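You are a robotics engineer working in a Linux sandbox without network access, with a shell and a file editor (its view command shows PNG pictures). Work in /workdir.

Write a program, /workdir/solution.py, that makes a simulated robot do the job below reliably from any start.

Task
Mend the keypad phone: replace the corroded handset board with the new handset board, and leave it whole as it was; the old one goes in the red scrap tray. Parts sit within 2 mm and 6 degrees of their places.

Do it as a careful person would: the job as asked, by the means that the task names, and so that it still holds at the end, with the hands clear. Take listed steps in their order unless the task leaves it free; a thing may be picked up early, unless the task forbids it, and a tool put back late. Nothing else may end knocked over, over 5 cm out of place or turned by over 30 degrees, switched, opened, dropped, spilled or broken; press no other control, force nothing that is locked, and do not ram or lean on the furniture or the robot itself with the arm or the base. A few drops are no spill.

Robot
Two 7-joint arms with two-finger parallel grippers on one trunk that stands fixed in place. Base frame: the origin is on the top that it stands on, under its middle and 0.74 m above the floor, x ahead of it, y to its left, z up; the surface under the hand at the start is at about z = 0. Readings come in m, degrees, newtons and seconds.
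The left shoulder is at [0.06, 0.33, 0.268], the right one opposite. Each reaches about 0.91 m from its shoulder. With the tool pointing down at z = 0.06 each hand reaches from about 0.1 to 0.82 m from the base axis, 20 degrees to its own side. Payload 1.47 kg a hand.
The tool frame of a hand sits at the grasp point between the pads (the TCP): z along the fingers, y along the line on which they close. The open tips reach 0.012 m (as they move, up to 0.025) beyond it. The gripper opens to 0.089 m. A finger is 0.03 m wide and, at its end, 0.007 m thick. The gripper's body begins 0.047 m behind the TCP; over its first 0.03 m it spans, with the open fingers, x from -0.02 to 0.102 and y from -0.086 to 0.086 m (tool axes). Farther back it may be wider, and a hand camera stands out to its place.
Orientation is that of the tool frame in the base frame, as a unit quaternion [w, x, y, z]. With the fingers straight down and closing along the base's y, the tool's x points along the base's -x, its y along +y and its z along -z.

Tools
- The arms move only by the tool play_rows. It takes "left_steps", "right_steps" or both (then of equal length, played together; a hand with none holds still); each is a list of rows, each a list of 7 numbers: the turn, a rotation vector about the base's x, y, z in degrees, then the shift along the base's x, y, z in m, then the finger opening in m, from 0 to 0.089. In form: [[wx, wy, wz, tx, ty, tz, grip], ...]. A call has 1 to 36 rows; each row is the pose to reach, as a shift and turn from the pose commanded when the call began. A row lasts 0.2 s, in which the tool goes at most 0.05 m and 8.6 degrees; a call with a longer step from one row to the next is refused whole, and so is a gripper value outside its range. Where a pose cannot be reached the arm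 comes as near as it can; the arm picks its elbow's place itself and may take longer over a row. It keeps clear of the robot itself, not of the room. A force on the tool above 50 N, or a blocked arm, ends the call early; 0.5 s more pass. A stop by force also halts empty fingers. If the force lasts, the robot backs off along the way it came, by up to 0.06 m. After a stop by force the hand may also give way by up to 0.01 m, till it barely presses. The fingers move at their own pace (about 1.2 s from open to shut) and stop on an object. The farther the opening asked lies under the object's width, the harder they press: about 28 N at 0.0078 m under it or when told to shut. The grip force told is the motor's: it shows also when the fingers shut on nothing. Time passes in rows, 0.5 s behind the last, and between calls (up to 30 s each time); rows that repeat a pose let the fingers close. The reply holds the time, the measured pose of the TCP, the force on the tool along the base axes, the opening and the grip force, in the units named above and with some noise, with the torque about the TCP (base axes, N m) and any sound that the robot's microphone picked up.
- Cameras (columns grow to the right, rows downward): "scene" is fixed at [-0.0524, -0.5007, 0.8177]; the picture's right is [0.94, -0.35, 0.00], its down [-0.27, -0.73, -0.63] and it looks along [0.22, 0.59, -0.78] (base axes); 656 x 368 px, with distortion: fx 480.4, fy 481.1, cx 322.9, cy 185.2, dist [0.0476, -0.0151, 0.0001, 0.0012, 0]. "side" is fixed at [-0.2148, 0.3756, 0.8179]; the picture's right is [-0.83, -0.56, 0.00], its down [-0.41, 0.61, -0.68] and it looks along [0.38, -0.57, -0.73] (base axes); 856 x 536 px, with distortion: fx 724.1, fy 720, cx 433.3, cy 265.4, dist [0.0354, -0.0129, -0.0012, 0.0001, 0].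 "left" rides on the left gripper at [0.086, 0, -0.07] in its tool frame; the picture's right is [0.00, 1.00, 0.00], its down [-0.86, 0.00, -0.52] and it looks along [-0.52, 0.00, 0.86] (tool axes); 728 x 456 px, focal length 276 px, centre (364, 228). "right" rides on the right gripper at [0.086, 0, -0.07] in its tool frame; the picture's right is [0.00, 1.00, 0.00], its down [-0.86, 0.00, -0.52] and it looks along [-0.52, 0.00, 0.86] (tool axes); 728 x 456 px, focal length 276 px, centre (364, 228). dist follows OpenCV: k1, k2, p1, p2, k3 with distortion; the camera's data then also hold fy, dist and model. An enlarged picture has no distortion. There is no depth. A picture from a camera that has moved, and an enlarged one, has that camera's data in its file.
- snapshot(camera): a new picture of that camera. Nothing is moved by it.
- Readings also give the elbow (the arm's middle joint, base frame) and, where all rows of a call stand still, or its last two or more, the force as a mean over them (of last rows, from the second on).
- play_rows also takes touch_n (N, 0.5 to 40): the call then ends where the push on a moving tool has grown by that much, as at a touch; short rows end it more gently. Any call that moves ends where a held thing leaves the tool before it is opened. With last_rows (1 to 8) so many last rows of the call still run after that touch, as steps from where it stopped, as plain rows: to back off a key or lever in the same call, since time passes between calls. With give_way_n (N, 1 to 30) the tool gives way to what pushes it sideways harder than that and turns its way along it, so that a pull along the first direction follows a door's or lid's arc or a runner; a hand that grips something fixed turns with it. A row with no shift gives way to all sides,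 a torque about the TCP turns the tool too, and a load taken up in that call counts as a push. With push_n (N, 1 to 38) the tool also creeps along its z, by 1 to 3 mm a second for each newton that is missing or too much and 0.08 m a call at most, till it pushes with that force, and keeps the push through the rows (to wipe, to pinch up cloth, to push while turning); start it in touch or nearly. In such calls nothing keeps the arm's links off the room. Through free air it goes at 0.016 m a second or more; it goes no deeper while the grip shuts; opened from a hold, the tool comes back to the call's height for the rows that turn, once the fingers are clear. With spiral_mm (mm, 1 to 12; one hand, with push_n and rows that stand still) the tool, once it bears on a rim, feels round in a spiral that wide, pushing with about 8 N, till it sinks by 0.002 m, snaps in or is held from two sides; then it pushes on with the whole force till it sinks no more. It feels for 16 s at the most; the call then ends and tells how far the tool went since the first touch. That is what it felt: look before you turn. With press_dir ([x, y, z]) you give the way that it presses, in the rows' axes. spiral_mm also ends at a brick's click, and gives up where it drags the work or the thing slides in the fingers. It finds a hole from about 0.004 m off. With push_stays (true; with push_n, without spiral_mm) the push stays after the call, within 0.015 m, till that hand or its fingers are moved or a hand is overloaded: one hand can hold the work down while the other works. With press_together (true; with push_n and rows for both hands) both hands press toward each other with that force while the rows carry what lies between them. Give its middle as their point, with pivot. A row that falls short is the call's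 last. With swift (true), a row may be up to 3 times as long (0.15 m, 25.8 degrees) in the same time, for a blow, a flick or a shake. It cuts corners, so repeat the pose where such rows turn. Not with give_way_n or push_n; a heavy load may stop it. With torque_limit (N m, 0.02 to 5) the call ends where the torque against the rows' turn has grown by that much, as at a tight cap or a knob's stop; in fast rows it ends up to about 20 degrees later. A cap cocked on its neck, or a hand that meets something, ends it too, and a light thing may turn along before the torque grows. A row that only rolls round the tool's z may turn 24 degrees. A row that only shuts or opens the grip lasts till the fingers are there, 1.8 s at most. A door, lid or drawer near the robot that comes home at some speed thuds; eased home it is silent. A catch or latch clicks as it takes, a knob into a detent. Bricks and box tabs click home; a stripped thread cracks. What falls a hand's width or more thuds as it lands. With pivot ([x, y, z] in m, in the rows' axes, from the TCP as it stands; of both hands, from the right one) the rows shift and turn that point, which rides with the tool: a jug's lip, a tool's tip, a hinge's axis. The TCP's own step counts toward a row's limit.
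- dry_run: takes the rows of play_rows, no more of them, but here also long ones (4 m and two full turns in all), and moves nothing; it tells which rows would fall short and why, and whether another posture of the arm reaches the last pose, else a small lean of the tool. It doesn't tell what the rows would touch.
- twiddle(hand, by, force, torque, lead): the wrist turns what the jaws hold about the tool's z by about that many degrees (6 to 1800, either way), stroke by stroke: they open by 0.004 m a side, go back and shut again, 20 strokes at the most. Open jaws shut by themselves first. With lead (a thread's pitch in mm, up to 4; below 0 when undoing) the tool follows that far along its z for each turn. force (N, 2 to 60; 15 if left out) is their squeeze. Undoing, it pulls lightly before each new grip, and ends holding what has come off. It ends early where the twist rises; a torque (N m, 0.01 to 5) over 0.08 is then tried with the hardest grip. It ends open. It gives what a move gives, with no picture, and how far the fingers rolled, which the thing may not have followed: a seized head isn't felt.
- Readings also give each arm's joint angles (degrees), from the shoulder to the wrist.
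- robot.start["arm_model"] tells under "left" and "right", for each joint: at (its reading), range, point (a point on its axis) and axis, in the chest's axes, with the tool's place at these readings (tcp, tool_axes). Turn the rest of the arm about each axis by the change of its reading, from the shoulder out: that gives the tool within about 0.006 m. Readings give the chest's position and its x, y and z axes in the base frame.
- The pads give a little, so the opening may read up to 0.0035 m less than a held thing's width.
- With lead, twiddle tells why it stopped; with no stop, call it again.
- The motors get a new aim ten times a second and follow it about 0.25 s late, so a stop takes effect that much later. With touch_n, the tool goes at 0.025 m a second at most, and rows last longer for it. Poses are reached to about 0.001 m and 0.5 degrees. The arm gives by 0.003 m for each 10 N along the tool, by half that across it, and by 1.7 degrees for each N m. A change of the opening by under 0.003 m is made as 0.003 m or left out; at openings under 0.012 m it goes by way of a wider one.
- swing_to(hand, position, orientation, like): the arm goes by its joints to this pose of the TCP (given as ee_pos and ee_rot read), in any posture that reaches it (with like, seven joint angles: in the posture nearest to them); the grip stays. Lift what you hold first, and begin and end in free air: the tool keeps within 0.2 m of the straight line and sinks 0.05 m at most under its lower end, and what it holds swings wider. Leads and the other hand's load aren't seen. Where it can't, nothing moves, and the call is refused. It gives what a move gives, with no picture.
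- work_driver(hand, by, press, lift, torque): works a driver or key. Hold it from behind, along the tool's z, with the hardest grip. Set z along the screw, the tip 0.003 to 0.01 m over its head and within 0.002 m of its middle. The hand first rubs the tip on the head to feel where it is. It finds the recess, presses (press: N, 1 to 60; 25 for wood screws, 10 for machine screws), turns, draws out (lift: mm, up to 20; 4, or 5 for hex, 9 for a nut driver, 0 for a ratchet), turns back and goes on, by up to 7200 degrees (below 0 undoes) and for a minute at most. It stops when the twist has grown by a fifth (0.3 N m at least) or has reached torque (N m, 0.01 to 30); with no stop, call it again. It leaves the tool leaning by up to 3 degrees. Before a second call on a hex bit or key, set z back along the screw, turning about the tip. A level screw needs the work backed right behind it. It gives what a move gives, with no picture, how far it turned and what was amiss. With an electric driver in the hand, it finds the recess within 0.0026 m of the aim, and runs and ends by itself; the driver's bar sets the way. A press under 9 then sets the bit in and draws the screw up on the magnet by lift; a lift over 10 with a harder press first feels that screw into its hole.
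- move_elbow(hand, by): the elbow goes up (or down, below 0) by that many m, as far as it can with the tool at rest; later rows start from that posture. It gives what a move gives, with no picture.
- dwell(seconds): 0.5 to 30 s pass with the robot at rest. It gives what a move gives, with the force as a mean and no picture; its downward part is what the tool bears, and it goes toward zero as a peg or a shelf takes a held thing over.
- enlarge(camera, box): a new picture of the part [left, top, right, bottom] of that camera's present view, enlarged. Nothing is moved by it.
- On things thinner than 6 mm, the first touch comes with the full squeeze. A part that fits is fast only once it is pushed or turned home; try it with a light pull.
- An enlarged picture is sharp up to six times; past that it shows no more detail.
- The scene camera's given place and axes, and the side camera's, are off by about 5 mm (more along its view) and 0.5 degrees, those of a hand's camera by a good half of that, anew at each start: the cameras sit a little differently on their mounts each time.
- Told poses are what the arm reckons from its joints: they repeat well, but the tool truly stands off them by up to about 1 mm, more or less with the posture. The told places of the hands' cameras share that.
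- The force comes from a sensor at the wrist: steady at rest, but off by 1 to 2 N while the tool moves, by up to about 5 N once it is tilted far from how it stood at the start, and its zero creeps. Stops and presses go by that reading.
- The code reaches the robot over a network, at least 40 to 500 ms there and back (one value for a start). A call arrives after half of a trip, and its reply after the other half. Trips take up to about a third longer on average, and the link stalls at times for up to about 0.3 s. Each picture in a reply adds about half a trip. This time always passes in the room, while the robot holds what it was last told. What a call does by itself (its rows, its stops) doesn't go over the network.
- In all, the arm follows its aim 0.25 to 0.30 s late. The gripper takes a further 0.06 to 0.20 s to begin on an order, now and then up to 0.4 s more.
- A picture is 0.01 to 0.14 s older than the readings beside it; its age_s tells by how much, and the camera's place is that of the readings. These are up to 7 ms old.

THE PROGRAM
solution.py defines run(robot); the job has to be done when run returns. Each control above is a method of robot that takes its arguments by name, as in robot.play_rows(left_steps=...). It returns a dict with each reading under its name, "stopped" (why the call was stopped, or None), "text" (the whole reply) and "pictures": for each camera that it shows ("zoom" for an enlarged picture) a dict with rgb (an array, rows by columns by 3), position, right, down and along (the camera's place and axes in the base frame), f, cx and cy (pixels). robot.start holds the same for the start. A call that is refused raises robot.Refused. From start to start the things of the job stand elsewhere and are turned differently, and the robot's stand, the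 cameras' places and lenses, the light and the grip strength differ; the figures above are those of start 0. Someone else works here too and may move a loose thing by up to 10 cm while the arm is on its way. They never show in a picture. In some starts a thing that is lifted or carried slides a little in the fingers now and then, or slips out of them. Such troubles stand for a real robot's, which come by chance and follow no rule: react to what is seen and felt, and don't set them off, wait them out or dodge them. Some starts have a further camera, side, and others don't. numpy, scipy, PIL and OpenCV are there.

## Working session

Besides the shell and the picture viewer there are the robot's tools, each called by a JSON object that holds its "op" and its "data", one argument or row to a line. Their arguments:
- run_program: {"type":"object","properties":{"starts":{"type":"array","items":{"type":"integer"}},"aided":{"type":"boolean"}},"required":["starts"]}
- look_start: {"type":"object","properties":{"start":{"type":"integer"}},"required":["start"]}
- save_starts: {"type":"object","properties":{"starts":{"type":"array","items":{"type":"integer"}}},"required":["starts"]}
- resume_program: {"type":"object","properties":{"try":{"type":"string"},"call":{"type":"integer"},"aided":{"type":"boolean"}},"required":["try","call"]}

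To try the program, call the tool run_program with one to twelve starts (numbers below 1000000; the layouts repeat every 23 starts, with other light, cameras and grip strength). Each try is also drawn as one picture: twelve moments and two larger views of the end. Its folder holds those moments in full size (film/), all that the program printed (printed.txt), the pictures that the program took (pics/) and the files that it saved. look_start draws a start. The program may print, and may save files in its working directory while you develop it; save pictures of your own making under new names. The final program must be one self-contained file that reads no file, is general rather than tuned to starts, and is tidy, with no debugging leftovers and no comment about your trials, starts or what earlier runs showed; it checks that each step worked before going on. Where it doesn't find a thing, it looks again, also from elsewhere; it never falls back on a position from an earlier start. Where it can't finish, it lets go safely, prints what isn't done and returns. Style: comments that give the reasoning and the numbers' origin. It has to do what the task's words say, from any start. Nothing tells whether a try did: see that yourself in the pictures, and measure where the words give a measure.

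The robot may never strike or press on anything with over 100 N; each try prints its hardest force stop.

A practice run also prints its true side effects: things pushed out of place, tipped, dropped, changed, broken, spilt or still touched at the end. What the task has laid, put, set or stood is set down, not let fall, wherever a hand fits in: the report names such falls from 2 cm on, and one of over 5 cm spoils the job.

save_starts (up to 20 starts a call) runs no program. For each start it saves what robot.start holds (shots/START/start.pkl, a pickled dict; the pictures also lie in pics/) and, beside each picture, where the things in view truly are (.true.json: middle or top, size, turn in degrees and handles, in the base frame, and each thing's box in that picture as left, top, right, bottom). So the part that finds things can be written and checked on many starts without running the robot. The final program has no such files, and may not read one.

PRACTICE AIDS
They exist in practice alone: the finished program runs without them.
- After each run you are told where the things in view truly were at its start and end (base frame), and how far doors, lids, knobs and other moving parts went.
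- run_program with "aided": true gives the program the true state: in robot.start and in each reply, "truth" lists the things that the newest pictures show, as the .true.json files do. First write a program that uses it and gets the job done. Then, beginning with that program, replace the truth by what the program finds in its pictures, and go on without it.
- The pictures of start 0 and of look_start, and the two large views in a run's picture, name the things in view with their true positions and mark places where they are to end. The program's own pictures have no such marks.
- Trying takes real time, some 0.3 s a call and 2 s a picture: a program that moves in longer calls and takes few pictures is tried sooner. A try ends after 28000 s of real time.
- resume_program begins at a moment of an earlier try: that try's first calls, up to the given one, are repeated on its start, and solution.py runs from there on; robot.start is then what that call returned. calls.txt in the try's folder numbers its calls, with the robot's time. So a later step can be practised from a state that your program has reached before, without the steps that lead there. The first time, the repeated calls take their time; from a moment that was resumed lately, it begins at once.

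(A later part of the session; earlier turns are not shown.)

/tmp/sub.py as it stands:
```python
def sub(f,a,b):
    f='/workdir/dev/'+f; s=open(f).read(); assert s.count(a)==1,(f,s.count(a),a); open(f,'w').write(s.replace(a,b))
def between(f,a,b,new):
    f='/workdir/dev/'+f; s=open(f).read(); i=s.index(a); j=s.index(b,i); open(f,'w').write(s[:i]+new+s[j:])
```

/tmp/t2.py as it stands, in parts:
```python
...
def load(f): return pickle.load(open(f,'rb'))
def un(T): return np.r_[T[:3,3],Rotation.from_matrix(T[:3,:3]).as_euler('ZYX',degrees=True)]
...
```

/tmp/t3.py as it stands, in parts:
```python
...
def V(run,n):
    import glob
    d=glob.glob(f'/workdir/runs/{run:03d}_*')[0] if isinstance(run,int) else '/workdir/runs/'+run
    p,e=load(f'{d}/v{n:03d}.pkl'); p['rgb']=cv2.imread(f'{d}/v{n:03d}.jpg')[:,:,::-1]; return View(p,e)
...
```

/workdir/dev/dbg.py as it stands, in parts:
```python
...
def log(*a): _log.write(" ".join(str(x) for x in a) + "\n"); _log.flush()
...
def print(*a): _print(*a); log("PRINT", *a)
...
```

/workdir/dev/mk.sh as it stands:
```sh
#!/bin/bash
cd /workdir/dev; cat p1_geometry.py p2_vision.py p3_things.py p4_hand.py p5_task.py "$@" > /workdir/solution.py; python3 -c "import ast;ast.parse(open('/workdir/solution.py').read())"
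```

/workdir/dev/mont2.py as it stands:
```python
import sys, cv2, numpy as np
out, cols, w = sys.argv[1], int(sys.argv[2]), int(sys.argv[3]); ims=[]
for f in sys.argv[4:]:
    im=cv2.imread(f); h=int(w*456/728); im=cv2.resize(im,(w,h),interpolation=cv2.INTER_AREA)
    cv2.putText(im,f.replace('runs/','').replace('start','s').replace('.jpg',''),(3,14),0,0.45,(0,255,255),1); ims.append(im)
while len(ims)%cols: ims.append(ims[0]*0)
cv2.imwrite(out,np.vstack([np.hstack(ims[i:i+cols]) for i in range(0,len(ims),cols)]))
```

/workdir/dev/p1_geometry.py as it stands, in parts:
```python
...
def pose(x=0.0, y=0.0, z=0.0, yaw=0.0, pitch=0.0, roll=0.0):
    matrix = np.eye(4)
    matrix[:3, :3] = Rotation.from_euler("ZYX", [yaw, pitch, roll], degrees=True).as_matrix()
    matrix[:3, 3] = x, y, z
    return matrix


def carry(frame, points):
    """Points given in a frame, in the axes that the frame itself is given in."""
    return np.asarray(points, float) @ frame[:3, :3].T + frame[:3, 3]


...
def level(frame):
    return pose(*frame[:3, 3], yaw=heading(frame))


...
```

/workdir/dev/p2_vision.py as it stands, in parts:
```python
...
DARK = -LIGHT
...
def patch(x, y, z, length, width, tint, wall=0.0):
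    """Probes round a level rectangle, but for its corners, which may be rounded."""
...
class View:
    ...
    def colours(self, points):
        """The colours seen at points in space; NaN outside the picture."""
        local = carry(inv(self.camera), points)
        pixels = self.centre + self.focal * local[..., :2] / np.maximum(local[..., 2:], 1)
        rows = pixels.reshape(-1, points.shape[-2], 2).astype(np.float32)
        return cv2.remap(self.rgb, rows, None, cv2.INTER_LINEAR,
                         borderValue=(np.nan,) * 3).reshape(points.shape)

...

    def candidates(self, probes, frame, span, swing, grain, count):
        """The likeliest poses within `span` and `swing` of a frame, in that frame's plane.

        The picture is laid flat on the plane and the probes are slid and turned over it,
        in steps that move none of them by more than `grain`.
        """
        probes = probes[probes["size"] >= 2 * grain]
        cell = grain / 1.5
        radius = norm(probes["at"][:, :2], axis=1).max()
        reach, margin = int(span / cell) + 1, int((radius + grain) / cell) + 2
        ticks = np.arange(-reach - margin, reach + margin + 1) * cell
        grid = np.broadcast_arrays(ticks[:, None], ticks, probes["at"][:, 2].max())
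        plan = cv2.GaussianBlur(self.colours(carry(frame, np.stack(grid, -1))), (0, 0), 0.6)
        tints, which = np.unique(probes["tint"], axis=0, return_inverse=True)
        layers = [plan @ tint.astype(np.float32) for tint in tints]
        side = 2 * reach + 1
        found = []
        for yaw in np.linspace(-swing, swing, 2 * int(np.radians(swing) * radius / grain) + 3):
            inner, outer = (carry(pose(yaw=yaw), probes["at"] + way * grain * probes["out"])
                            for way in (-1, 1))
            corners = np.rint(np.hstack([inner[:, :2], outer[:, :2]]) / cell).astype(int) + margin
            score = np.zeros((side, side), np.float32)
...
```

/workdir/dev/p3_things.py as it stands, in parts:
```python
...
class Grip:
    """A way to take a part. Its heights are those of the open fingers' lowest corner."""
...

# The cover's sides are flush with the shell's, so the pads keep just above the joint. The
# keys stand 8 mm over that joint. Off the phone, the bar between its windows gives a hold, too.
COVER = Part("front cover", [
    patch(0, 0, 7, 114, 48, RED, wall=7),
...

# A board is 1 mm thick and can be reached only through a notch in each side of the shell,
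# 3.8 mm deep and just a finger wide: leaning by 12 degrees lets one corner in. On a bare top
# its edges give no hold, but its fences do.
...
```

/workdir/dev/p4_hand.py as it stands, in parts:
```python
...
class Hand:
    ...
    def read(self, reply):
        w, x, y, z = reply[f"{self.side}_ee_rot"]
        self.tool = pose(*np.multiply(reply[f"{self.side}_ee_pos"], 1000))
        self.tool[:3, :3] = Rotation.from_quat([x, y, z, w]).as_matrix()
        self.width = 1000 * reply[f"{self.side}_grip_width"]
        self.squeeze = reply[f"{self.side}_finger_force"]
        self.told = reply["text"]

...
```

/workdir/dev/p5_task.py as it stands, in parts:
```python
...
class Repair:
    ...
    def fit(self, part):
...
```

View /tmp/m.png

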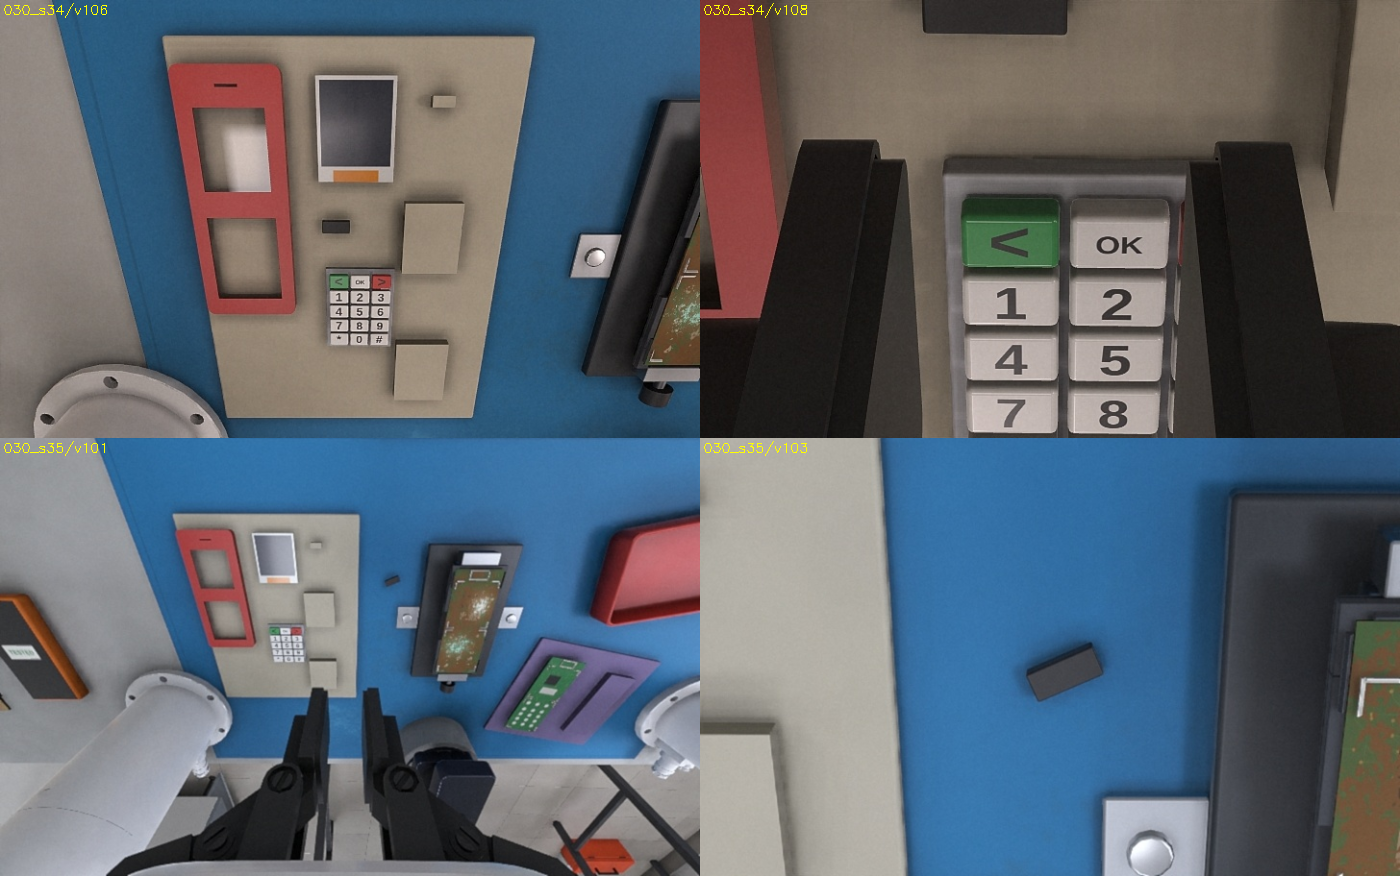

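```bash
cd /workdir; cat /tmp/t3.py; cat > /tmp/a1.py <<'E'
exec(open('/tmp/t3.py').read())
import re,glob
ims=[]
for s in (31,33,34,37,40,42):
    L=open(f'runs/030_start{s}/log.txt').read()
    m=[x for x in re.findall(r"look v(\d+) cream rest \(([^)]*)\)",L)]
    n,p=m[min(7,len(m)-1)]
    p=[float(x) for x in re.split(r"[ |]",p)]
    T=pose(*p[:4]); v=V(f'030_start{s}',int(n))
    xs=np.arange(100,-100,-0.5); ys=np.arange(80,-80,-0.5)
    g=np.stack(np.broadcast_arrays(xs[:,None],ys,7.0),-1)
    im=np.nan_to_num(v.colours(carry(T,g))).astype(np.uint8)[:,:,::-1].copy()
    for k in range(0,400,40): cv2.line(im,(0,k),(6,k),(0,255,255))
    for k in range(0,320,40): cv2.line(im,(k,0),(k,6),(0,255,255))
    ims.append(im); print(s,n,p)
cv2.imwrite('/tmp/m.png',np.vstack([np.hstack(ims[:3]),np.hstack(ims[3:])]))
E
python3 /tmp/a1.py
```

```text
exec(open('/tmp/t2.py').read().split("if __name__")[0])
def V(run,n):
    import glob
    d=glob.glob(f'/workdir/runs/{run:03d}_*')[0] if isinstance(run,int) else '/workdir/runs/'+run
    p,e=load(f'{d}/v{n:03d}.pkl'); p['rgb']=cv2.imread(f'{d}/v{n:03d}.jpg')[:,:,::-1]; return View(p,e)
def draw(v,probes,T,name,res=0.1,z=None,m=6):
    r=np.abs(probes['at'][:,:2]).max(0)+m; z=probes['at'][:,2].max() if z is None else z
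    xs=np.arange(-r[0],r[0],res); ys=np.arange(r[1],-r[1],-res); X,Y=np.meshgrid(xs,ys)
    im=np.nan_to_num(v.colours(carry(T,np.stack([X,Y,X*0+z],-1)))).astype(np.uint8)[:,:,::-1].copy()
    for p in probes:
        a,b=[(int((q[0]+r[0])/res),int((r[1]-q[1])/res)) for q in (p['at']-p['along'],p['at']+p['along'])]; cv2.line(im,a,b,(255,0,255),1)
    cv2.imwrite(name,im)
31 113 [186.28, 185.52, 6.43, 0.03, -0.67, 0.07]
33 084 [184.96, 185.33, 6.27, 0.12, 0.09, -0.03]
34 088 [185.92, 185.25, 6.89, -0.16, -0.07, 0.05]
37 085 [183.76, 184.77, 5.8, -0.13, 0.7, 0.01]
40 088 [184.05, 184.87, 5.51, -0.19, 0.69, 0.16]
42 092 [184.92, 184.76, 5.73, 0.06, 0.01, -0.05]
```

View /tmp/m.png

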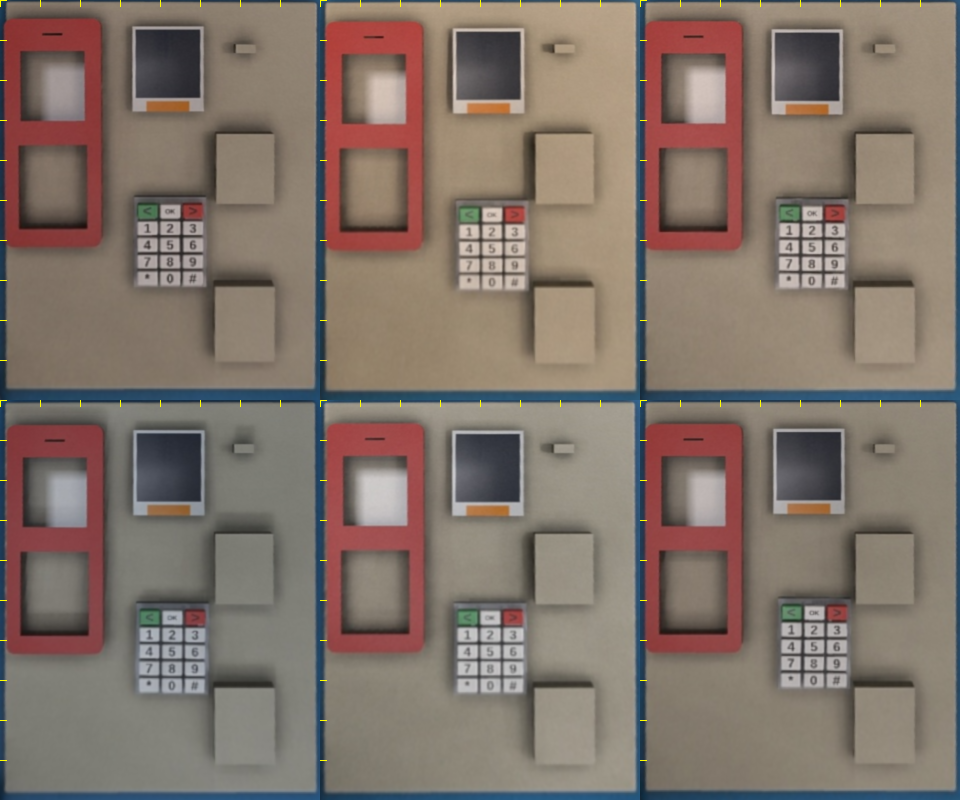

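```bash
cd /workdir; cp -r dev /tmp/dev_030; cat > /tmp/e.py <<'E'
exec(open('/tmp/sub.py').read())
sub('dev/p3_things.py','''

# The cover's sides are flush''','''

class Block(Part):
    """A part of which only a plain outline shows, which tells nothing of its lean."""
    lean = 0.3

    def attitudes(self, guess):
        yield level(guess)


# The cover's sides are flush''')
sub('dev/p3_things.py','''
# A board is 1 mm thick''','''
# Overturned, it shows as a dark block, or as a dark strip if its face looks at the camera. Its
# height is then unsure by some mm. It is rolled on the fingers' far corner, so is taken with that.
OVERTURNED = [
    Block("overturned capsule", [patch(0, 0, high, wide, 14, DARK, wall)], grain=0.9,
          alike_ends=True, grip=Grip(14, 8, -6, 4, corner=-6, pitch=-1), length=14, height=6)
    for wide, high, wall in ((6, 4, 4), (4, 6, 0))]

# A board is 1 mm thick''')
E
python3 /tmp/e.py; cat /tmp/sub.py; cat /tmp/t2.py | head -20
cat > /tmp/a2.py <<'E'
exec(open('/tmp/t3.py').read())
import sys
for run,n in (('030_start35',101),('030_start34',110)):
    v=V(run,n); van=v.told@inv(pose(86.2, 0, -70.3, pitch=-31.13) @ pose(yaw=90))
    for thing in OVERTURNED:
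        starts=[s for h in (7,22) for s in v.candidates(thing.probes,pose(*van[:2,3],h),220,180,1.4,6)]
        fits=[v.fit(thing.probes,s,1.4) for s in starts]
        print(run,n,len(thing.probes))
        for (g,q),s in zip(fits,starts): print('   ',un(s),un(g),round(q,2))
E
python3 /tmp/a2.py
```

```text
def sub(f,a,b):
    f='/workdir/dev/'+f; s=open(f).read(); assert s.count(a)==1,(f,s.count(a),a); open(f,'w').write(s.replace(a,b))
def between(f,a,b,new):
    f='/workdir/dev/'+f; s=open(f).read(); i=s.index(a); j=s.index(b,i); open(f,'w').write(s[:i]+new+s[j:])
import sys,pickle,time,warnings; warnings.simplefilter('ignore')
exec(''.join(open(f'/workdir/dev/{n}.py').read() for n in('p1_geometry','p2_vision','p3_things')))
np.set_printoptions(precision=2,suppress=True,linewidth=220)
def load(f): return pickle.load(open(f,'rb'))
def un(T): return np.r_[T[:3,3],Rotation.from_matrix(T[:3,:3]).as_euler('ZYX',degrees=True)]
MOUNT=pose(86.2,0,-70.3)@pose(pitch=-31.13)@pose(yaw=90)
def fix(s): return pose(*load(f'/workdir/dev/calj{s}.pkl'))
if __name__=='__main__':
  for s in range(4):
    p=load(f'/workdir/runs/008_start{s}/f50.pkl'); v=View(p,np.eye(4)); tool=v.told@inv(MOUNT)
    w=50
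    P=finger_edges(w)
    out=[]
    for d in [(0,0,0),(4,0,0),(-4,0,0),(0,4,0),(0,-4,0),(0,0,5),(0,0,-5),(4,4,5),(-4,-4,-5)]:
        T,q=v.fit(P,tool@pose(*d),3.4,0.3,0.3); out.append((round(q,2),un(inv(tool)@T)[:3].round(1).tolist()))
    print(s,w,out)
    T,q=v.fit(P,tool,3.4,0.3,0.3)
    E=inv(v.told)@tool@inv(T)@v.told
    print('  ',un(E),un(fix(s)), 'diff at part',carry(inv(fix(s)),carry(inv(MOUNT),[0,0,25]))-carry(inv(E),carry(inv(MOUNT),[0,0,25])))
  for s in range(4):Traceback (most recent call last):
  File "/tmp/e.py", line 2, in <module>
    sub('dev/p3_things.py','''
    ~~~^^^^^^^^^^^^^^^^^^^^^^^
    
    
    ...<9 lines>...
    
    
    # The cover's sides are flush''')
    ^^^^^^^^^^^^^^^^^^^^^^^^^^^^^^^^^
  File "<string>", line 2, in sub
FileNotFoundError: [Errno 2] No such file or directory: '/workdir/dev/dev/p3_things.py'
Traceback (most recent call last):
  File "/tmp/a2.py", line 5, in <module>
    for thing in OVERTURNED:
                 ^^^^^^^^^^
NameError: name 'OVERTURNED' is not defined
```

```bash
cd /workdir; sed -i "s#'dev/p3#'p3#" /tmp/e.py; python3 /tmp/e.py;  python3 /tmp/a2.py
```

```text
030_start35 101 8
    [140.59 134.27   7.    11.25   0.     0.  ] [141.59 134.47   6.78   3.58   0.02  -0.43] 0.5
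    [ 140.59  134.27    7.   -168.75    0.      0.  ] [ 141.59  134.47    6.78 -176.42   -0.02    0.43] 0.5
    [240.46 -15.99   7.   157.5    0.     0.  ] [238.54 -20.69  -2.47 163.99  -0.7   -0.13] 0.75
    [240.46 -15.99   7.   -22.5    0.     0.  ] [238.54 -20.69  -2.47 -16.01   0.7    0.13] 0.75
    [140.59 149.21   7.   168.75   0.     0.  ] [141.58 149.28   6.8  176.44  -0.03  -0.44] 0.5
    [140.59 149.21   7.   -11.25   0.     0.  ] [141.58 149.28   6.8   -3.56   0.03   0.44] 0.5
    [149.92 133.34  22.    11.25   0.     0.  ] [150.96 133.61  21.77   3.29   0.03  -0.44] 0.5
    [ 149.92  133.34   22.   -168.75    0.      0.  ] [ 150.96  133.61   21.77 -176.71   -0.03    0.44] 0.5
    [149.92 146.41  22.   -11.25   0.     0.  ] [150.96 146.65  21.81  -3.23   0.03   0.45] 0.5
    [149.92 146.41  22.   168.75   0.     0.  ] [150.96 146.65  21.81 176.77  -0.03  -0.45] 0.5
    [244.19  -7.59  22.   157.5    0.     0.  ] [242.62  -9.58  17.19 161.6   -0.58  -0.01] 0.38
    [244.19  -7.59  22.   -22.5    0.     0.  ] [242.62  -9.58  17.19 -18.4    0.58   0.01] 0.38
030_start35 101 8
    [142.46 134.27   7.   180.     0.     0.  ] [145.27 133.6   12.1  179.98  -0.38  -0.  ] 0.88
    [142.46 134.27   7.     0.     0.     0.  ] [145.27 133.6   12.1   -0.02   0.38   0.  ] 0.88
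    [241.39  -9.46   7.    11.25   0.     0.  ] [241.31  -9.46   6.59   1.08   0.    -0.21] 0.75
    [ 241.39   -9.46    7.   -168.75    0.      0.  ] [ 241.31   -9.46    6.59 -178.92   -0.      0.21] 0.75
    [142.46 148.27   7.    11.25   0.     0.  ] [145.35 148.15  12.24   2.49   0.4   -0.45] 0.88
    [ 142.46  148.27    7.   -168.75    0.      0.  ] [ 145.35  148.15   12.24 -177.51   -0.4     0.45] 0.88
    [151.79 133.34  22.   180.     0.     0.  ] [152.53 132.93  23.83 179.98  -0.13  -0.  ] 0.88
    [151.79 133.34  22.     0.     0.     0.  ] [152.53 132.93  23.83  -0.02   0.13   0.  ] 0.88
    [151.79 145.47  22.    11.25   0.     0.  ] [152.77 146.05  24.25   2.1    0.17  -0.49] 0.88
    [ 151.79  145.47   22.   -168.75    0.      0.  ] [ 152.77  146.05   24.25 -177.9    -0.17    0.49] 0.88
    [ 245.12   -1.99   22.   -168.75    0.      0.  ] [ 243.42   -2.06   16.15 -178.63    0.14    0.22] 0.75
    [245.12  -1.99  22.    11.25   0.     0.  ] [243.42  -2.06  16.15   1.37  -0.14  -0.22] 0.75
030_start34 110 8
    [208.34 191.68   7.   180.     0.     0.  ] [208.11 191.7    9.54 179.32   0.04   0.05] 1.0
    [208.34 191.68   7.     0.     0.     0.  ] [208.11 191.7    9.54  -0.68  -0.04  -0.05] 1.0
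    [143.01 136.62   7.    11.25   0.     0.  ] [149.79 138.37  16.45   6.76  -0.05  -0.27] 0.62
    [ 143.01  136.62    7.   -168.75    0.      0.  ] [ 149.79  138.37   16.45 -173.24    0.05    0.27] 0.62
    [143.01 150.62   7.   168.75   0.     0.  ] [155.77 148.72  26.16 170.88   0.17  -0.13] 0.62
    [143.01 150.62   7.   -11.25   0.     0.  ] [155.77 148.72  26.16  -9.12  -0.17   0.13] 0.62
    [213.01 191.68  22.   180.     0.     0.  ] [208.97 191.59  12.35 179.32  -0.14   0.04] 1.0
    [213.01 191.68  22.     0.     0.     0.  ] [208.97 191.59  12.35  -0.68   0.14  -0.04] 1.0
    [-22.19 198.22  22.    90.     0.     0.  ] [-22.2  196.83  21.98  89.65  -0.     0.  ] 0.38
    [-22.19 198.22  22.   -90.     0.     0.  ] [-22.2  196.83  21.98 -90.35   0.    -0.  ] 0.38
    [151.41 139.42  22.    11.25   0.     0.  ] [165.67 144.14  43.69   0.8   -0.12  -0.54] 0.88
    [ 151.41  139.42   22.   -168.75    0.      0.  ] [ 165.67  144.14   43.69 -179.2     0.12    0.54] 0.88
030_start34 110 8
    [143.94 136.62   7.    11.25   0.     0.  ] [144.7  136.22   7.89   0.98   0.09  -0.53] 0.88
    [ 143.94  136.62    7.   -168.75    0.      0.  ] [ 144.7   136.22    7.89 -179.02   -0.09    0.53] 0.88
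    [143.94 151.55   7.   -11.25   0.     0.  ] [143.38 152.21   5.39  -1.98  -0.09   0.48] 0.88
    [143.94 151.55   7.   168.75   0.     0.  ] [143.38 152.21   5.39 178.02   0.09  -0.48] 0.88
    [208.34 191.68   7.   180.     0.     0.  ] [207.33 191.67   8.25 179.07   0.     0.02] 0.62
    [208.34 191.68   7.     0.     0.     0.  ] [207.33 191.67   8.25  -0.93  -0.    -0.02] 0.62
    [152.34 140.35  22.    11.25   0.     0.  ] [151.24 138.77  19.19   0.94  -0.18  -0.55] 0.88
    [ 152.34  140.35   22.   -168.75    0.      0.  ] [ 151.24  138.77   19.19 -179.06    0.18    0.55] 0.88
    [213.01 191.68  22.   180.     0.     0.  ] [208.52 191.55  11.92 179.08   0.01   0.06] 0.62
    [213.01 191.68  22.     0.     0.     0.  ] [208.52 191.55  11.92  -0.92  -0.01  -0.06] 0.62
    [152.34 153.42  22.   168.75   0.     0.  ] [149.82 153.55  16.56 177.97   0.37  -0.51] 0.75
    [152.34 153.42  22.   -11.25   0.     0.  ] [149.82 153.55  16.56  -2.03  -0.37   0.51] 0.75
```

```bash
cd /workdir; grep -l "RESULT FAIL" runs/027*/log.txt; grep -h "RESULT FAIL" runs/027*/log.txt; python3 - <<'E'
import pickle,glob,re
for d in sorted(glob.glob('runs/027*'))+['runs/030_start34','runs/030_start35']:
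    L=open(d+'/log.txt').read()
    if 'capsule is nowhere' not in L: continue
    i=L.index('capsule is nowhere'); j=L.rfind('> find receiver',0,i)
    ns=[int(x) for x in re.findall(r'look v(\d+)',L[j:i])]
    wide=[n for n in range(ns[0],ns[-1]+4) if glob.glob(f'{d}/v{n:03d}.pkl') and pickle.load(open(f'{d}/v{n:03d}.pkl','rb'))[0]['f']<300]
    print(d,wide)
E
ls runs/027*/drop*capsule*
```

```text
runs/027_start3/log.txt
runs/027_start4/log.txt
runs/027_start5/log.txt
runs/027_start6/log.txt
PRINT RESULT FAIL take off the front cover no grip takes the front cover
PRINT RESULT FAIL take off the receiver capsule the receiver capsule is nowhere to be seen
PRINT RESULT FAIL take off the keypad the keypad is nowhere to be seen
PRINT RESULT FAIL take off the receiver capsule the receiver capsule is nowhere to be seen
PRINT RESULT FAIL take off the receiver capsule the receiver capsule is nowhere to be seen
PRINT RESULT FAIL take off the receiver capsule the receiver capsule is nowhere to be seen
runs/027_start3 [252, 262, 272, 282, 292]
runs/027_start4 [274, 284, 294, 304, 314]
runs/027_start5 [278, 288, 298, 308, 318]
runs/027_start6 [277, 287, 297, 307, 317]
runs/030_start34 [110, 120, 130, 140, 150]
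runs/030_start35 [101, 111, 121, 131, 141]
runs/027_start0/drop04_capsule.jpg
runs/027_start1/drop04_capsule.jpg
runs/027_start2/drop04_capsule.jpg
runs/027_start3/drop04_capsule.jpg
runs/027_start4/drop04_capsule.jpg
runs/027_start5/drop04_capsule.jpg
runs/027_start6/drop04_capsule.jpg
runs/027_start7/drop04_capsule.jpg
```

```bash
cd /workdir; python3 dev/mont2.py /tmp/m.png 2 640 runs/027_start[3456]/drop04_capsule.jpg; grep -h -A0 "DROP receiver" runs/027_start[3456]/log.txt
```

```text
DROP receiver capsule (227.19 69.63 66.12|0.01 0.22 179.80)
--
DROP receiver capsule (223.46 93.64 66.13|-0.11 0.19 179.84)
--
DROP receiver capsule (222.43 92.60 66.15|-0.22 -0.06 -179.92)
--
DROP receiver capsule (230.36 45.50 66.02|-0.42 -0.03 179.77)
```

View /tmp/m.png

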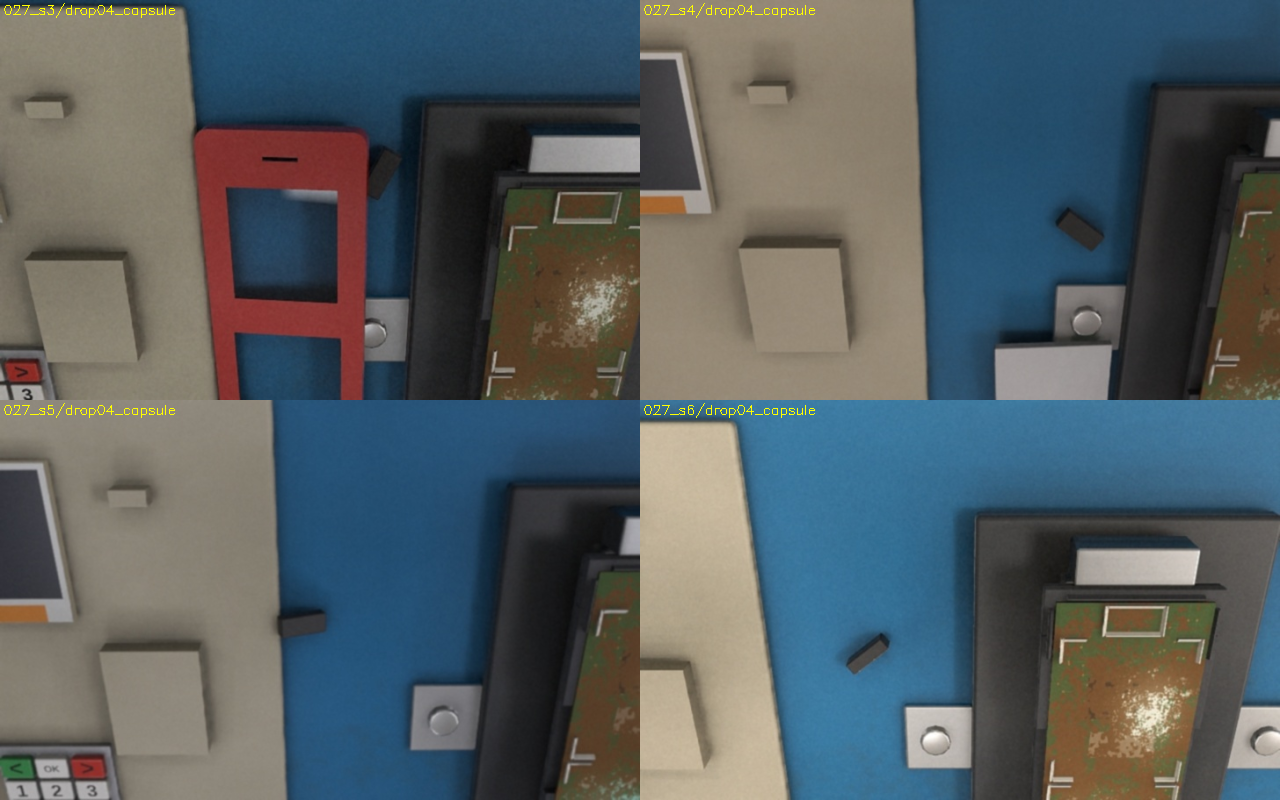

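```bash
cd /workdir; cat > /tmp/a2.py <<'E'
exec(open('/tmp/t3.py').read())
import sys
D={'027_start3':[252, 262, 272, 282, 292],'027_start4':[274, 284, 294, 304, 314],'027_start5':[278, 288, 298, 308, 318],'027_start6':[277, 287, 297, 307, 317],'030_start34':[110, 120, 130, 140, 150],'030_start35':[101, 111, 121, 131, 141]}
def model(wide,high,wall,tint,rep):
    p=patch(0,0,high,wide,14,tint,wall); e=p[np.abs(p['out'][:,1])>0.5]
    return np.concatenate([p]+[e]*rep)
P=model(6,4,4,np.array([0,-.5,-.5]),2)
for run,ns in D.items():
  for n in ns[:3]:
    v=V(run,n); van=v.told@inv(pose(86.2, 0, -70.3, pitch=-31.13) @ pose(yaw=90))
    starts=[s for h in (7,22) for s in v.candidates(P,pose(*van[:2,3],h),220,90,1.4,6)]
    fits=sorted([v.fit(P,s,1.4) for s in starts],key=lambda a:-a[1])
    print(run,n,' '.join('(%d %d %d|%d)%.2f'%(*un(g)[:4],q) for g,q in fits[:6]))
E
python3 /tmp/a2.py
```

```text
027_start3 252 (100 -4 0|85)1.00 (104 0 5|86)1.00 (106 0 7|-90)0.92 (101 125 12|-4)0.75 (107 201 21|0)0.75 (239 168 -9|49)0.75
027_start3 262 (117 0 17|-3)1.00 (118 0 18|-3)1.00 (183 154 30|-6)0.92 (115 6 22|80)0.92 (184 154 32|-6)0.92 (116 6 24|-91)0.83
027_start3 272 (114 8 18|-89)1.00 (115 10 20|87)1.00 (116 11 22|-88)1.00 (176 165 -3|33)0.75 (51 175 15|-4)0.75 (253 50 15|-82)0.67
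027_start4 274 (94 -9 -9|87)1.00 (96 -7 -6|-89)1.00 (94 127 12|-6)0.75 (165 141 42|4)0.75 (150 137 16|7)0.58 (-21 182 22|47)0.58
027_start4 284 (120 2 21|0)1.00 (184 70 -19|47)0.92 (63 -157 -12|-72)0.92 (121 3 23|0)0.92 (184 70 -16|47)0.92 (115 6 20|89)0.83
027_start4 294 (111 5 12|86)0.92 (-82 217 -1|-48)0.83 (195 89 37|44)0.83 (197 94 44|43)0.75 (48 173 18|-5)0.75 (194 54 19|83)0.67
027_start5 278 (95 -9 -7|88)1.00 (184 169 30|48)0.83 (185 169 32|49)0.83 (95 208 17|0)0.75 (92 130 12|-5)0.75 (164 141 44|4)0.75
027_start5 288 (183 152 40|2)1.00 (110 5 13|83)1.00 (115 0 14|-3)1.00 (116 0 16|-2)1.00 (112 5 16|82)1.00 (184 151 42|2)1.00
027_start5 298 (107 -2 4|86)1.00 (108 0 6|-89)1.00 (109 1 8|87)1.00 (179 172 25|46)0.83 (179 172 26|46)0.83 (224 107 19|1)0.75
027_start6 277 (100 -2 0|87)1.00 (102 -1 2|-89)1.00 (104 0 4|88)1.00 (106 1 7|-89)1.00 (120 4 22|-5)0.92 (218 72 -6|50)0.83
027_start6 287 (184 155 26|3)1.00 (117 0 16|-3)1.00 (115 4 20|81)1.00 (115 4 22|-91)1.00 (185 153 29|1)1.00 (119 0 20|0)1.00
027_start6 297 (111 4 13|84)1.00 (113 7 16|85)1.00 (113 8 17|-89)1.00 (110 2 9|-88)0.92 (184 173 33|49)0.83 (222 73 -3|40)0.75
030_start34 110 (208 191 9|0)1.00 (96 -8 -5|86)1.00 (99 -6 -1|-88)1.00 (208 191 11|0)1.00 (103 -1 4|92)1.00 (103 -1 4|-87)1.00
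030_start34 120 (207 191 8|-1)1.00 (207 190 10|-1)1.00 (120 3 24|-3)1.00 (168 189 -32|55)0.92 (154 151 27|-42)0.83 (116 7 24|90)0.83
030_start34 130 (207 191 8|0)1.00 (207 191 10|0)1.00 (112 7 15|87)1.00 (-76 219 0|49)0.83 (209 65 33|33)0.83 (-53 215 20|-61)0.83
030_start35 101 (87 -7 -12|86)1.00 (228 72 8|21)1.00 (89 -6 -10|-90)1.00 (91 -5 -7|86)1.00 (93 -4 -5|-90)1.00 (113 0 15|-13)0.83
030_start35 111 (117 0 21|-4)1.00 (111 4 16|83)1.00 (118 0 23|-4)1.00 (112 4 19|83)1.00 (113 4 21|-91)1.00 (227 67 14|22)1.00
030_start35 121 (105 -2 5|87)1.00 (106 0 8|-88)1.00 (109 4 13|92)1.00 (109 4 13|-87)1.00 (-64 214 19|-61)0.83 (210 69 40|45)0.75
```

```bash
cd /workdir; cp /tmp/dev_030/p3_things.py dev/; cat > /tmp/e.py <<'E'
exec(open('/tmp/sub.py').read())
sub('p2_vision.py','''    def candidates(self''','''    def plan(self, frame, ticks, height=0):
        """The picture laid flat on a plane, its rows along the frame's x and its columns along y."""
        grid = np.stack(np.broadcast_arrays(ticks[:, None], ticks, height), -1)
        return cv2.GaussianBlur(self.colours(carry(frame, grid)), (0, 0), 0.6)

    def dark_spots(self, frame, span):
        """Poses of dark spots of the capsule's size within `span` of a frame, the nearest first."""
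        cell = 0.5
        light = np.nan_to_num(self.plan(frame, np.arange(-span, span, cell))[..., 1:].sum(-1))
        wide, thin = (cv2.getStructuringElement(cv2.MORPH_ELLIPSE, (n, n)) for n in (21, 5))
        ground = cv2.morphologyEx(light, cv2.MORPH_CLOSE, wide)  # as it would look without them
        dark = cv2.morphologyEx(np.uint8(light < 0.7 * ground), cv2.MORPH_OPEN, thin)
        spots = []
        for outline in cv2.findContours(dark, cv2.RETR_LIST, cv2.CHAIN_APPROX_NONE)[0]:
            (y, x), (a, b), angle = cv2.minAreaRect(np.float32(outline * cell - span))
            if 3 < min(a, b) < 9 and 11.5 < max(a, b) < 18:
                spots.append(pose(x, y, 0, yaw=90 * (a < b) - angle))
        return [frame @ spot for spot in sorted(spots, key=lambda spot: norm(spot[:2, 3]))]

    def candidates(self''')
sub('p2_vision.py','''        grid = np.broadcast_arrays(ticks[:, None], ticks, probes["at"][:, 2].max())
        plan = cv2.GaussianBlur(self.colours(carry(frame, np.stack(grid, -1))), (0, 0), 0.6)
''','''        plan = self.plan(frame, ticks, probes["at"][:, 2].max())
''')
E
python3 /tmp/e.py; cat > /tmp/a2.py <<'E'
exec(open('/tmp/t3.py').read())
import sys
D={'027_start3':[252, 262, 272, 282, 292],'027_start4':[274, 284, 294, 304, 314],'027_start5':[278, 288, 298, 308, 318],'027_start6':[277, 287, 297, 307, 317],'030_start34':[110, 120, 130, 140, 150],'030_start35':[101, 111, 121, 131, 141]}
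for run,ns in D.items():
  for n in ns:
    v=V(run,n)
    print(run,n,' '.join('(%d %d|%d)'%(*un(g)[[0,1,3]],) for g in v.dark_spots(pose(220,100,8),200)))
E
python3 /tmp/a2.py
```

```text
027_start3 252 (236 -14|0) (90 266|-82)
027_start3 262 (241 55|89) (240 -4|0) (109 2|-75) (90 264|-71)
027_start3 272 
027_start3 282 (150 71|0) (36 105|-89) (92 263|-75)
027_start3 292 (230 -18|0) (225 -41|-84) (33 268|-89)
027_start4 274 (187 72|-2) (185 56|0) (236 -13|0) (90 267|-71)
027_start4 284 (186 71|0) (179 22|89) (240 -3|0) (90 266|-74)
027_start4 294 (240 -17|0)
027_start4 304 (224 57|-33) (186 72|3) (231 -3|0) (95 266|-78)
027_start4 314 (223 62|-30) (187 74|2) (185 56|0) (66 169|89)
027_start5 278 (90 267|-80)
027_start5 288 (175 172|14) (240 -4|0) (172 259|-89)
027_start5 298 (136 158|63) (240 -17|0) (110 0|-69) (88 268|-82)
027_start5 308 
027_start5 318 (174 16|89) (103 -7|7)
027_start6 277 (222 75|33) (235 -11|0) (91 265|-82)
027_start6 287 (239 -3|0) (91 262|-76)
027_start6 297 (221 77|43) (196 8|89) (252 9|-3)
027_start6 307 (222 73|37) (229 -2|0) (103 0|-24) (202 256|71) (96 263|-73) (31 -29|-84)
027_start6 317 (223 76|36) (230 -18|0) (190 216|87)
030_start34 110 (230 180|0) (207 191|-2) (90 267|-74)
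030_start34 120 (176 172|65) (207 192|0) (239 -6|0) (110 -1|0) (175 258|-89) (90 266|-77)
030_start34 130 (207 191|0) (240 -18|0)
030_start34 140 (247 16|-89) (206 193|0) (230 -6|0) (91 266|-76)
030_start34 150 (207 192|0)
030_start35 101 (173 169|63) (233 -9|4) (89 264|-71) (61 -95|77)
030_start35 111 (226 69|26) (175 172|14) (238 -1|0)
030_start35 121 (250 10|0) (237 -18|0) (107 -1|-70)
030_start35 131 (229 69|26) (163 234|6) (100 0|0) (28 50|-89)
030_start35 141 (229 74|24)
```

```bash
cd /workdir; cat > /tmp/a3.py <<'E'
exec(open('/tmp/t3.py').read())
ims=[]
for run,n in (('027_start4',274),('027_start5',278),('030_start34',110),('030_start35',101)):
    v=V(run,n); P=v.plan(pose(200,100,8),np.arange(-120,120,.5)); light=np.nan_to_num(P[...,1:].sum(-1))
    wide, thin = (cv2.getStructuringElement(cv2.MORPH_ELLIPSE, (n, n)) for n in (21, 5))
    ground = cv2.morphologyEx(light, cv2.MORPH_CLOSE, wide)
    ims.append(np.vstack([np.nan_to_num(P)[::-1,::-1,::-1],np.dstack([255*light/(ground+1)]*3)[::-1,::-1]]).astype(np.uint8))
cv2.imwrite('/tmp/m.png',np.hstack(ims))
E
python3 /tmp/a3.py
```

```text
(no output)
```

View /tmp/m.png

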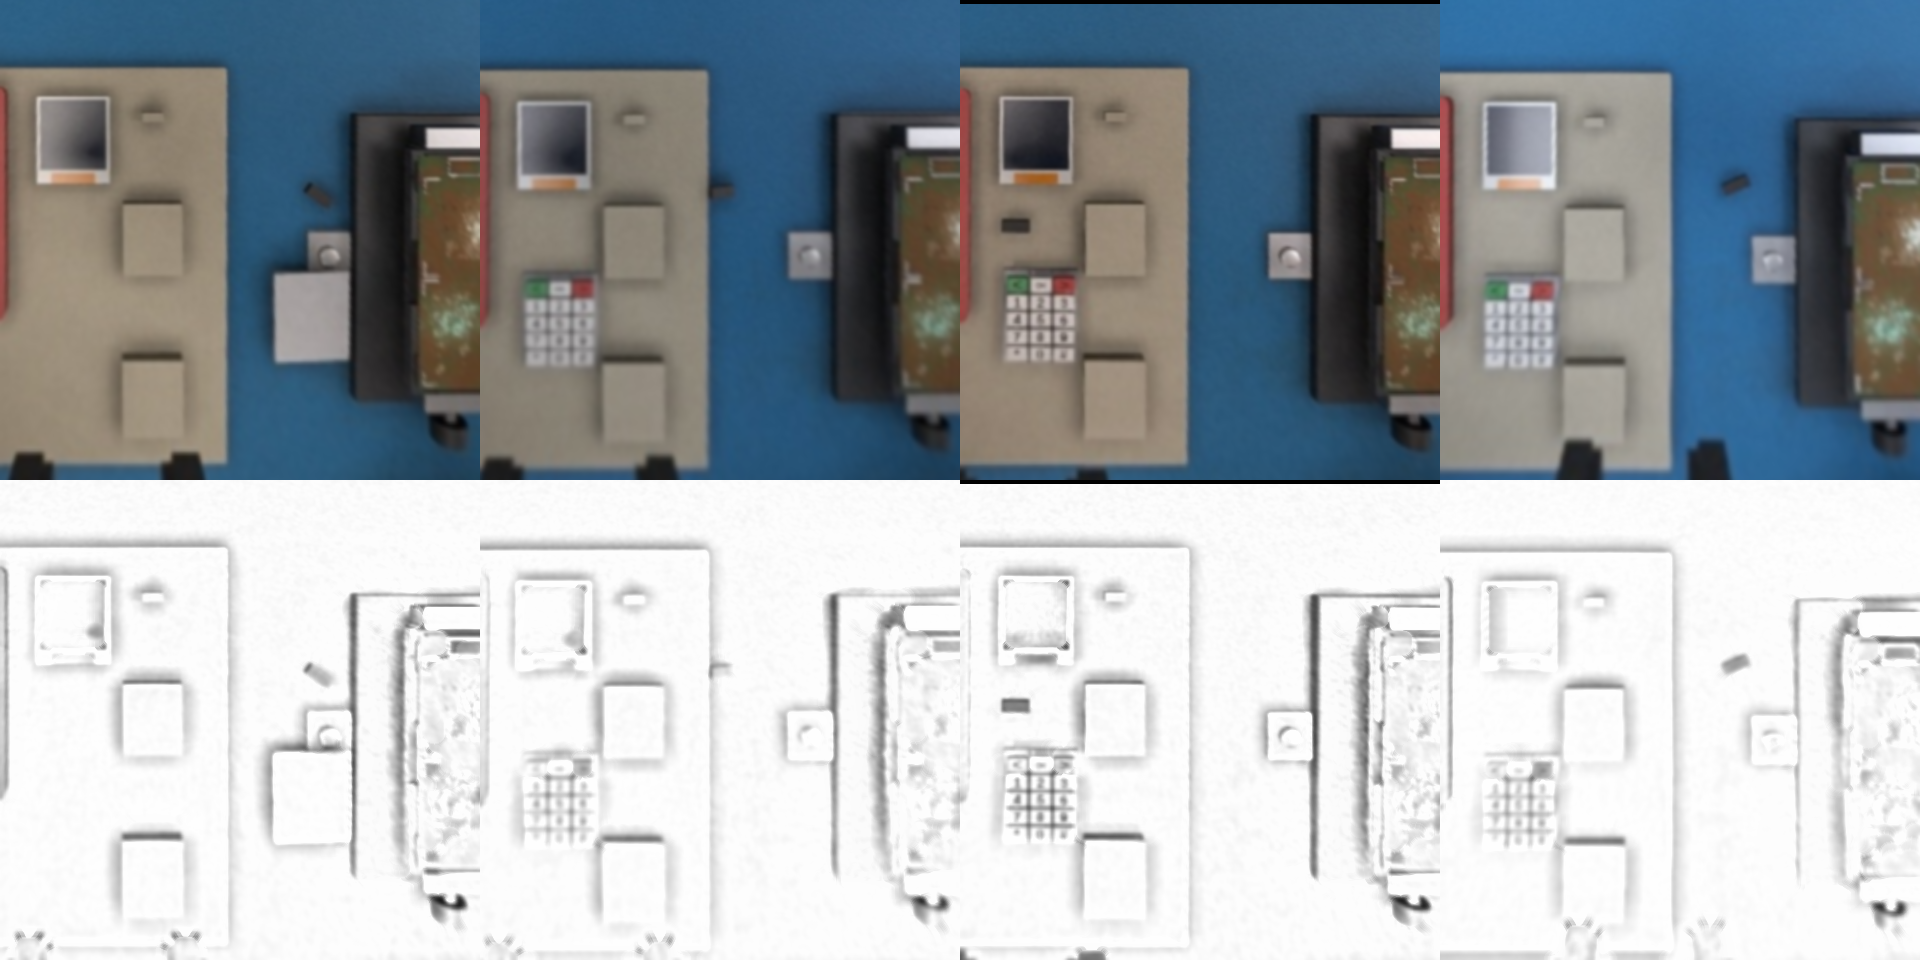

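```bash
cd /workdir; cat > /tmp/e.py <<'E'
exec(open('/tmp/sub.py').read())
between('p2_vision.py','''    def dark_spots''','''    def candidates''','''    def black_spots(self, frame, span):
        """Poses of black spots of the capsule's size within `span` of a frame, nearest first."""
        cell = 0.5
        light = self.plan(frame, np.arange(-span, span, cell)).max(-1)
        black = np.uint8(light < 0.6 * np.nanmedian(light))  # it has a third of the mat's light
        black = cv2.morphologyEx(black, cv2.MORPH_OPEN, np.ones((4, 4)))  # less thin shadows
        spots = []
        for outline in cv2.findContours(black, cv2.RETR_LIST, cv2.CHAIN_APPROX_NONE)[0]:
            (y, x), (a, b), angle = cv2.minAreaRect(np.float32(outline * cell - span))
            if 3 < min(a, b) < 9 and 11 < max(a, b) < 18:
                spots.append(pose(x, y, 0, yaw=90 * (a < b) - angle))
        return [frame @ spot for spot in sorted(spots, key=lambda spot: norm(spot[:2, 3]))]

''')
E
python3 /tmp/e.py; sed -i 's/dark_spots(pose(220,100,8),200)/black_spots(pose(220,100,8),110)/' /tmp/a2.py; python3 /tmp/a2.py
```

```text
027_start3 252 
027_start3 262 (233 70|-89)
027_start3 272 
027_start3 282 (230 94|-89) (231 67|-68) (183 96|80)
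027_start3 292 
027_start4 274 (222 60|-36)
027_start4 284 (222 59|-45) (188 73|0)
027_start4 294 (221 62|-33)
027_start4 304 (224 58|-39) (187 73|4)
027_start4 314 (223 62|-33) (259 34|-4)
027_start5 278 
027_start5 288 
027_start5 298 (224 100|0)
027_start5 308 
027_start5 318 
027_start6 277 (222 75|30)
027_start6 287 (221 73|37)
027_start6 297 (222 77|48)
027_start6 307 (222 73|45)
027_start6 317 (223 76|33)
030_start34 110 (207 192|0)
030_start34 120 (207 193|0)
030_start34 130 (207 192|0)
030_start34 140 (207 193|0)
030_start34 150 (207 192|0)
030_start35 101 (228 72|26) (226 8|45)
030_start35 111 (227 69|20)
030_start35 121 (227 75|28)
030_start35 131 (229 70|26)
030_start35 141 (229 74|23)
```

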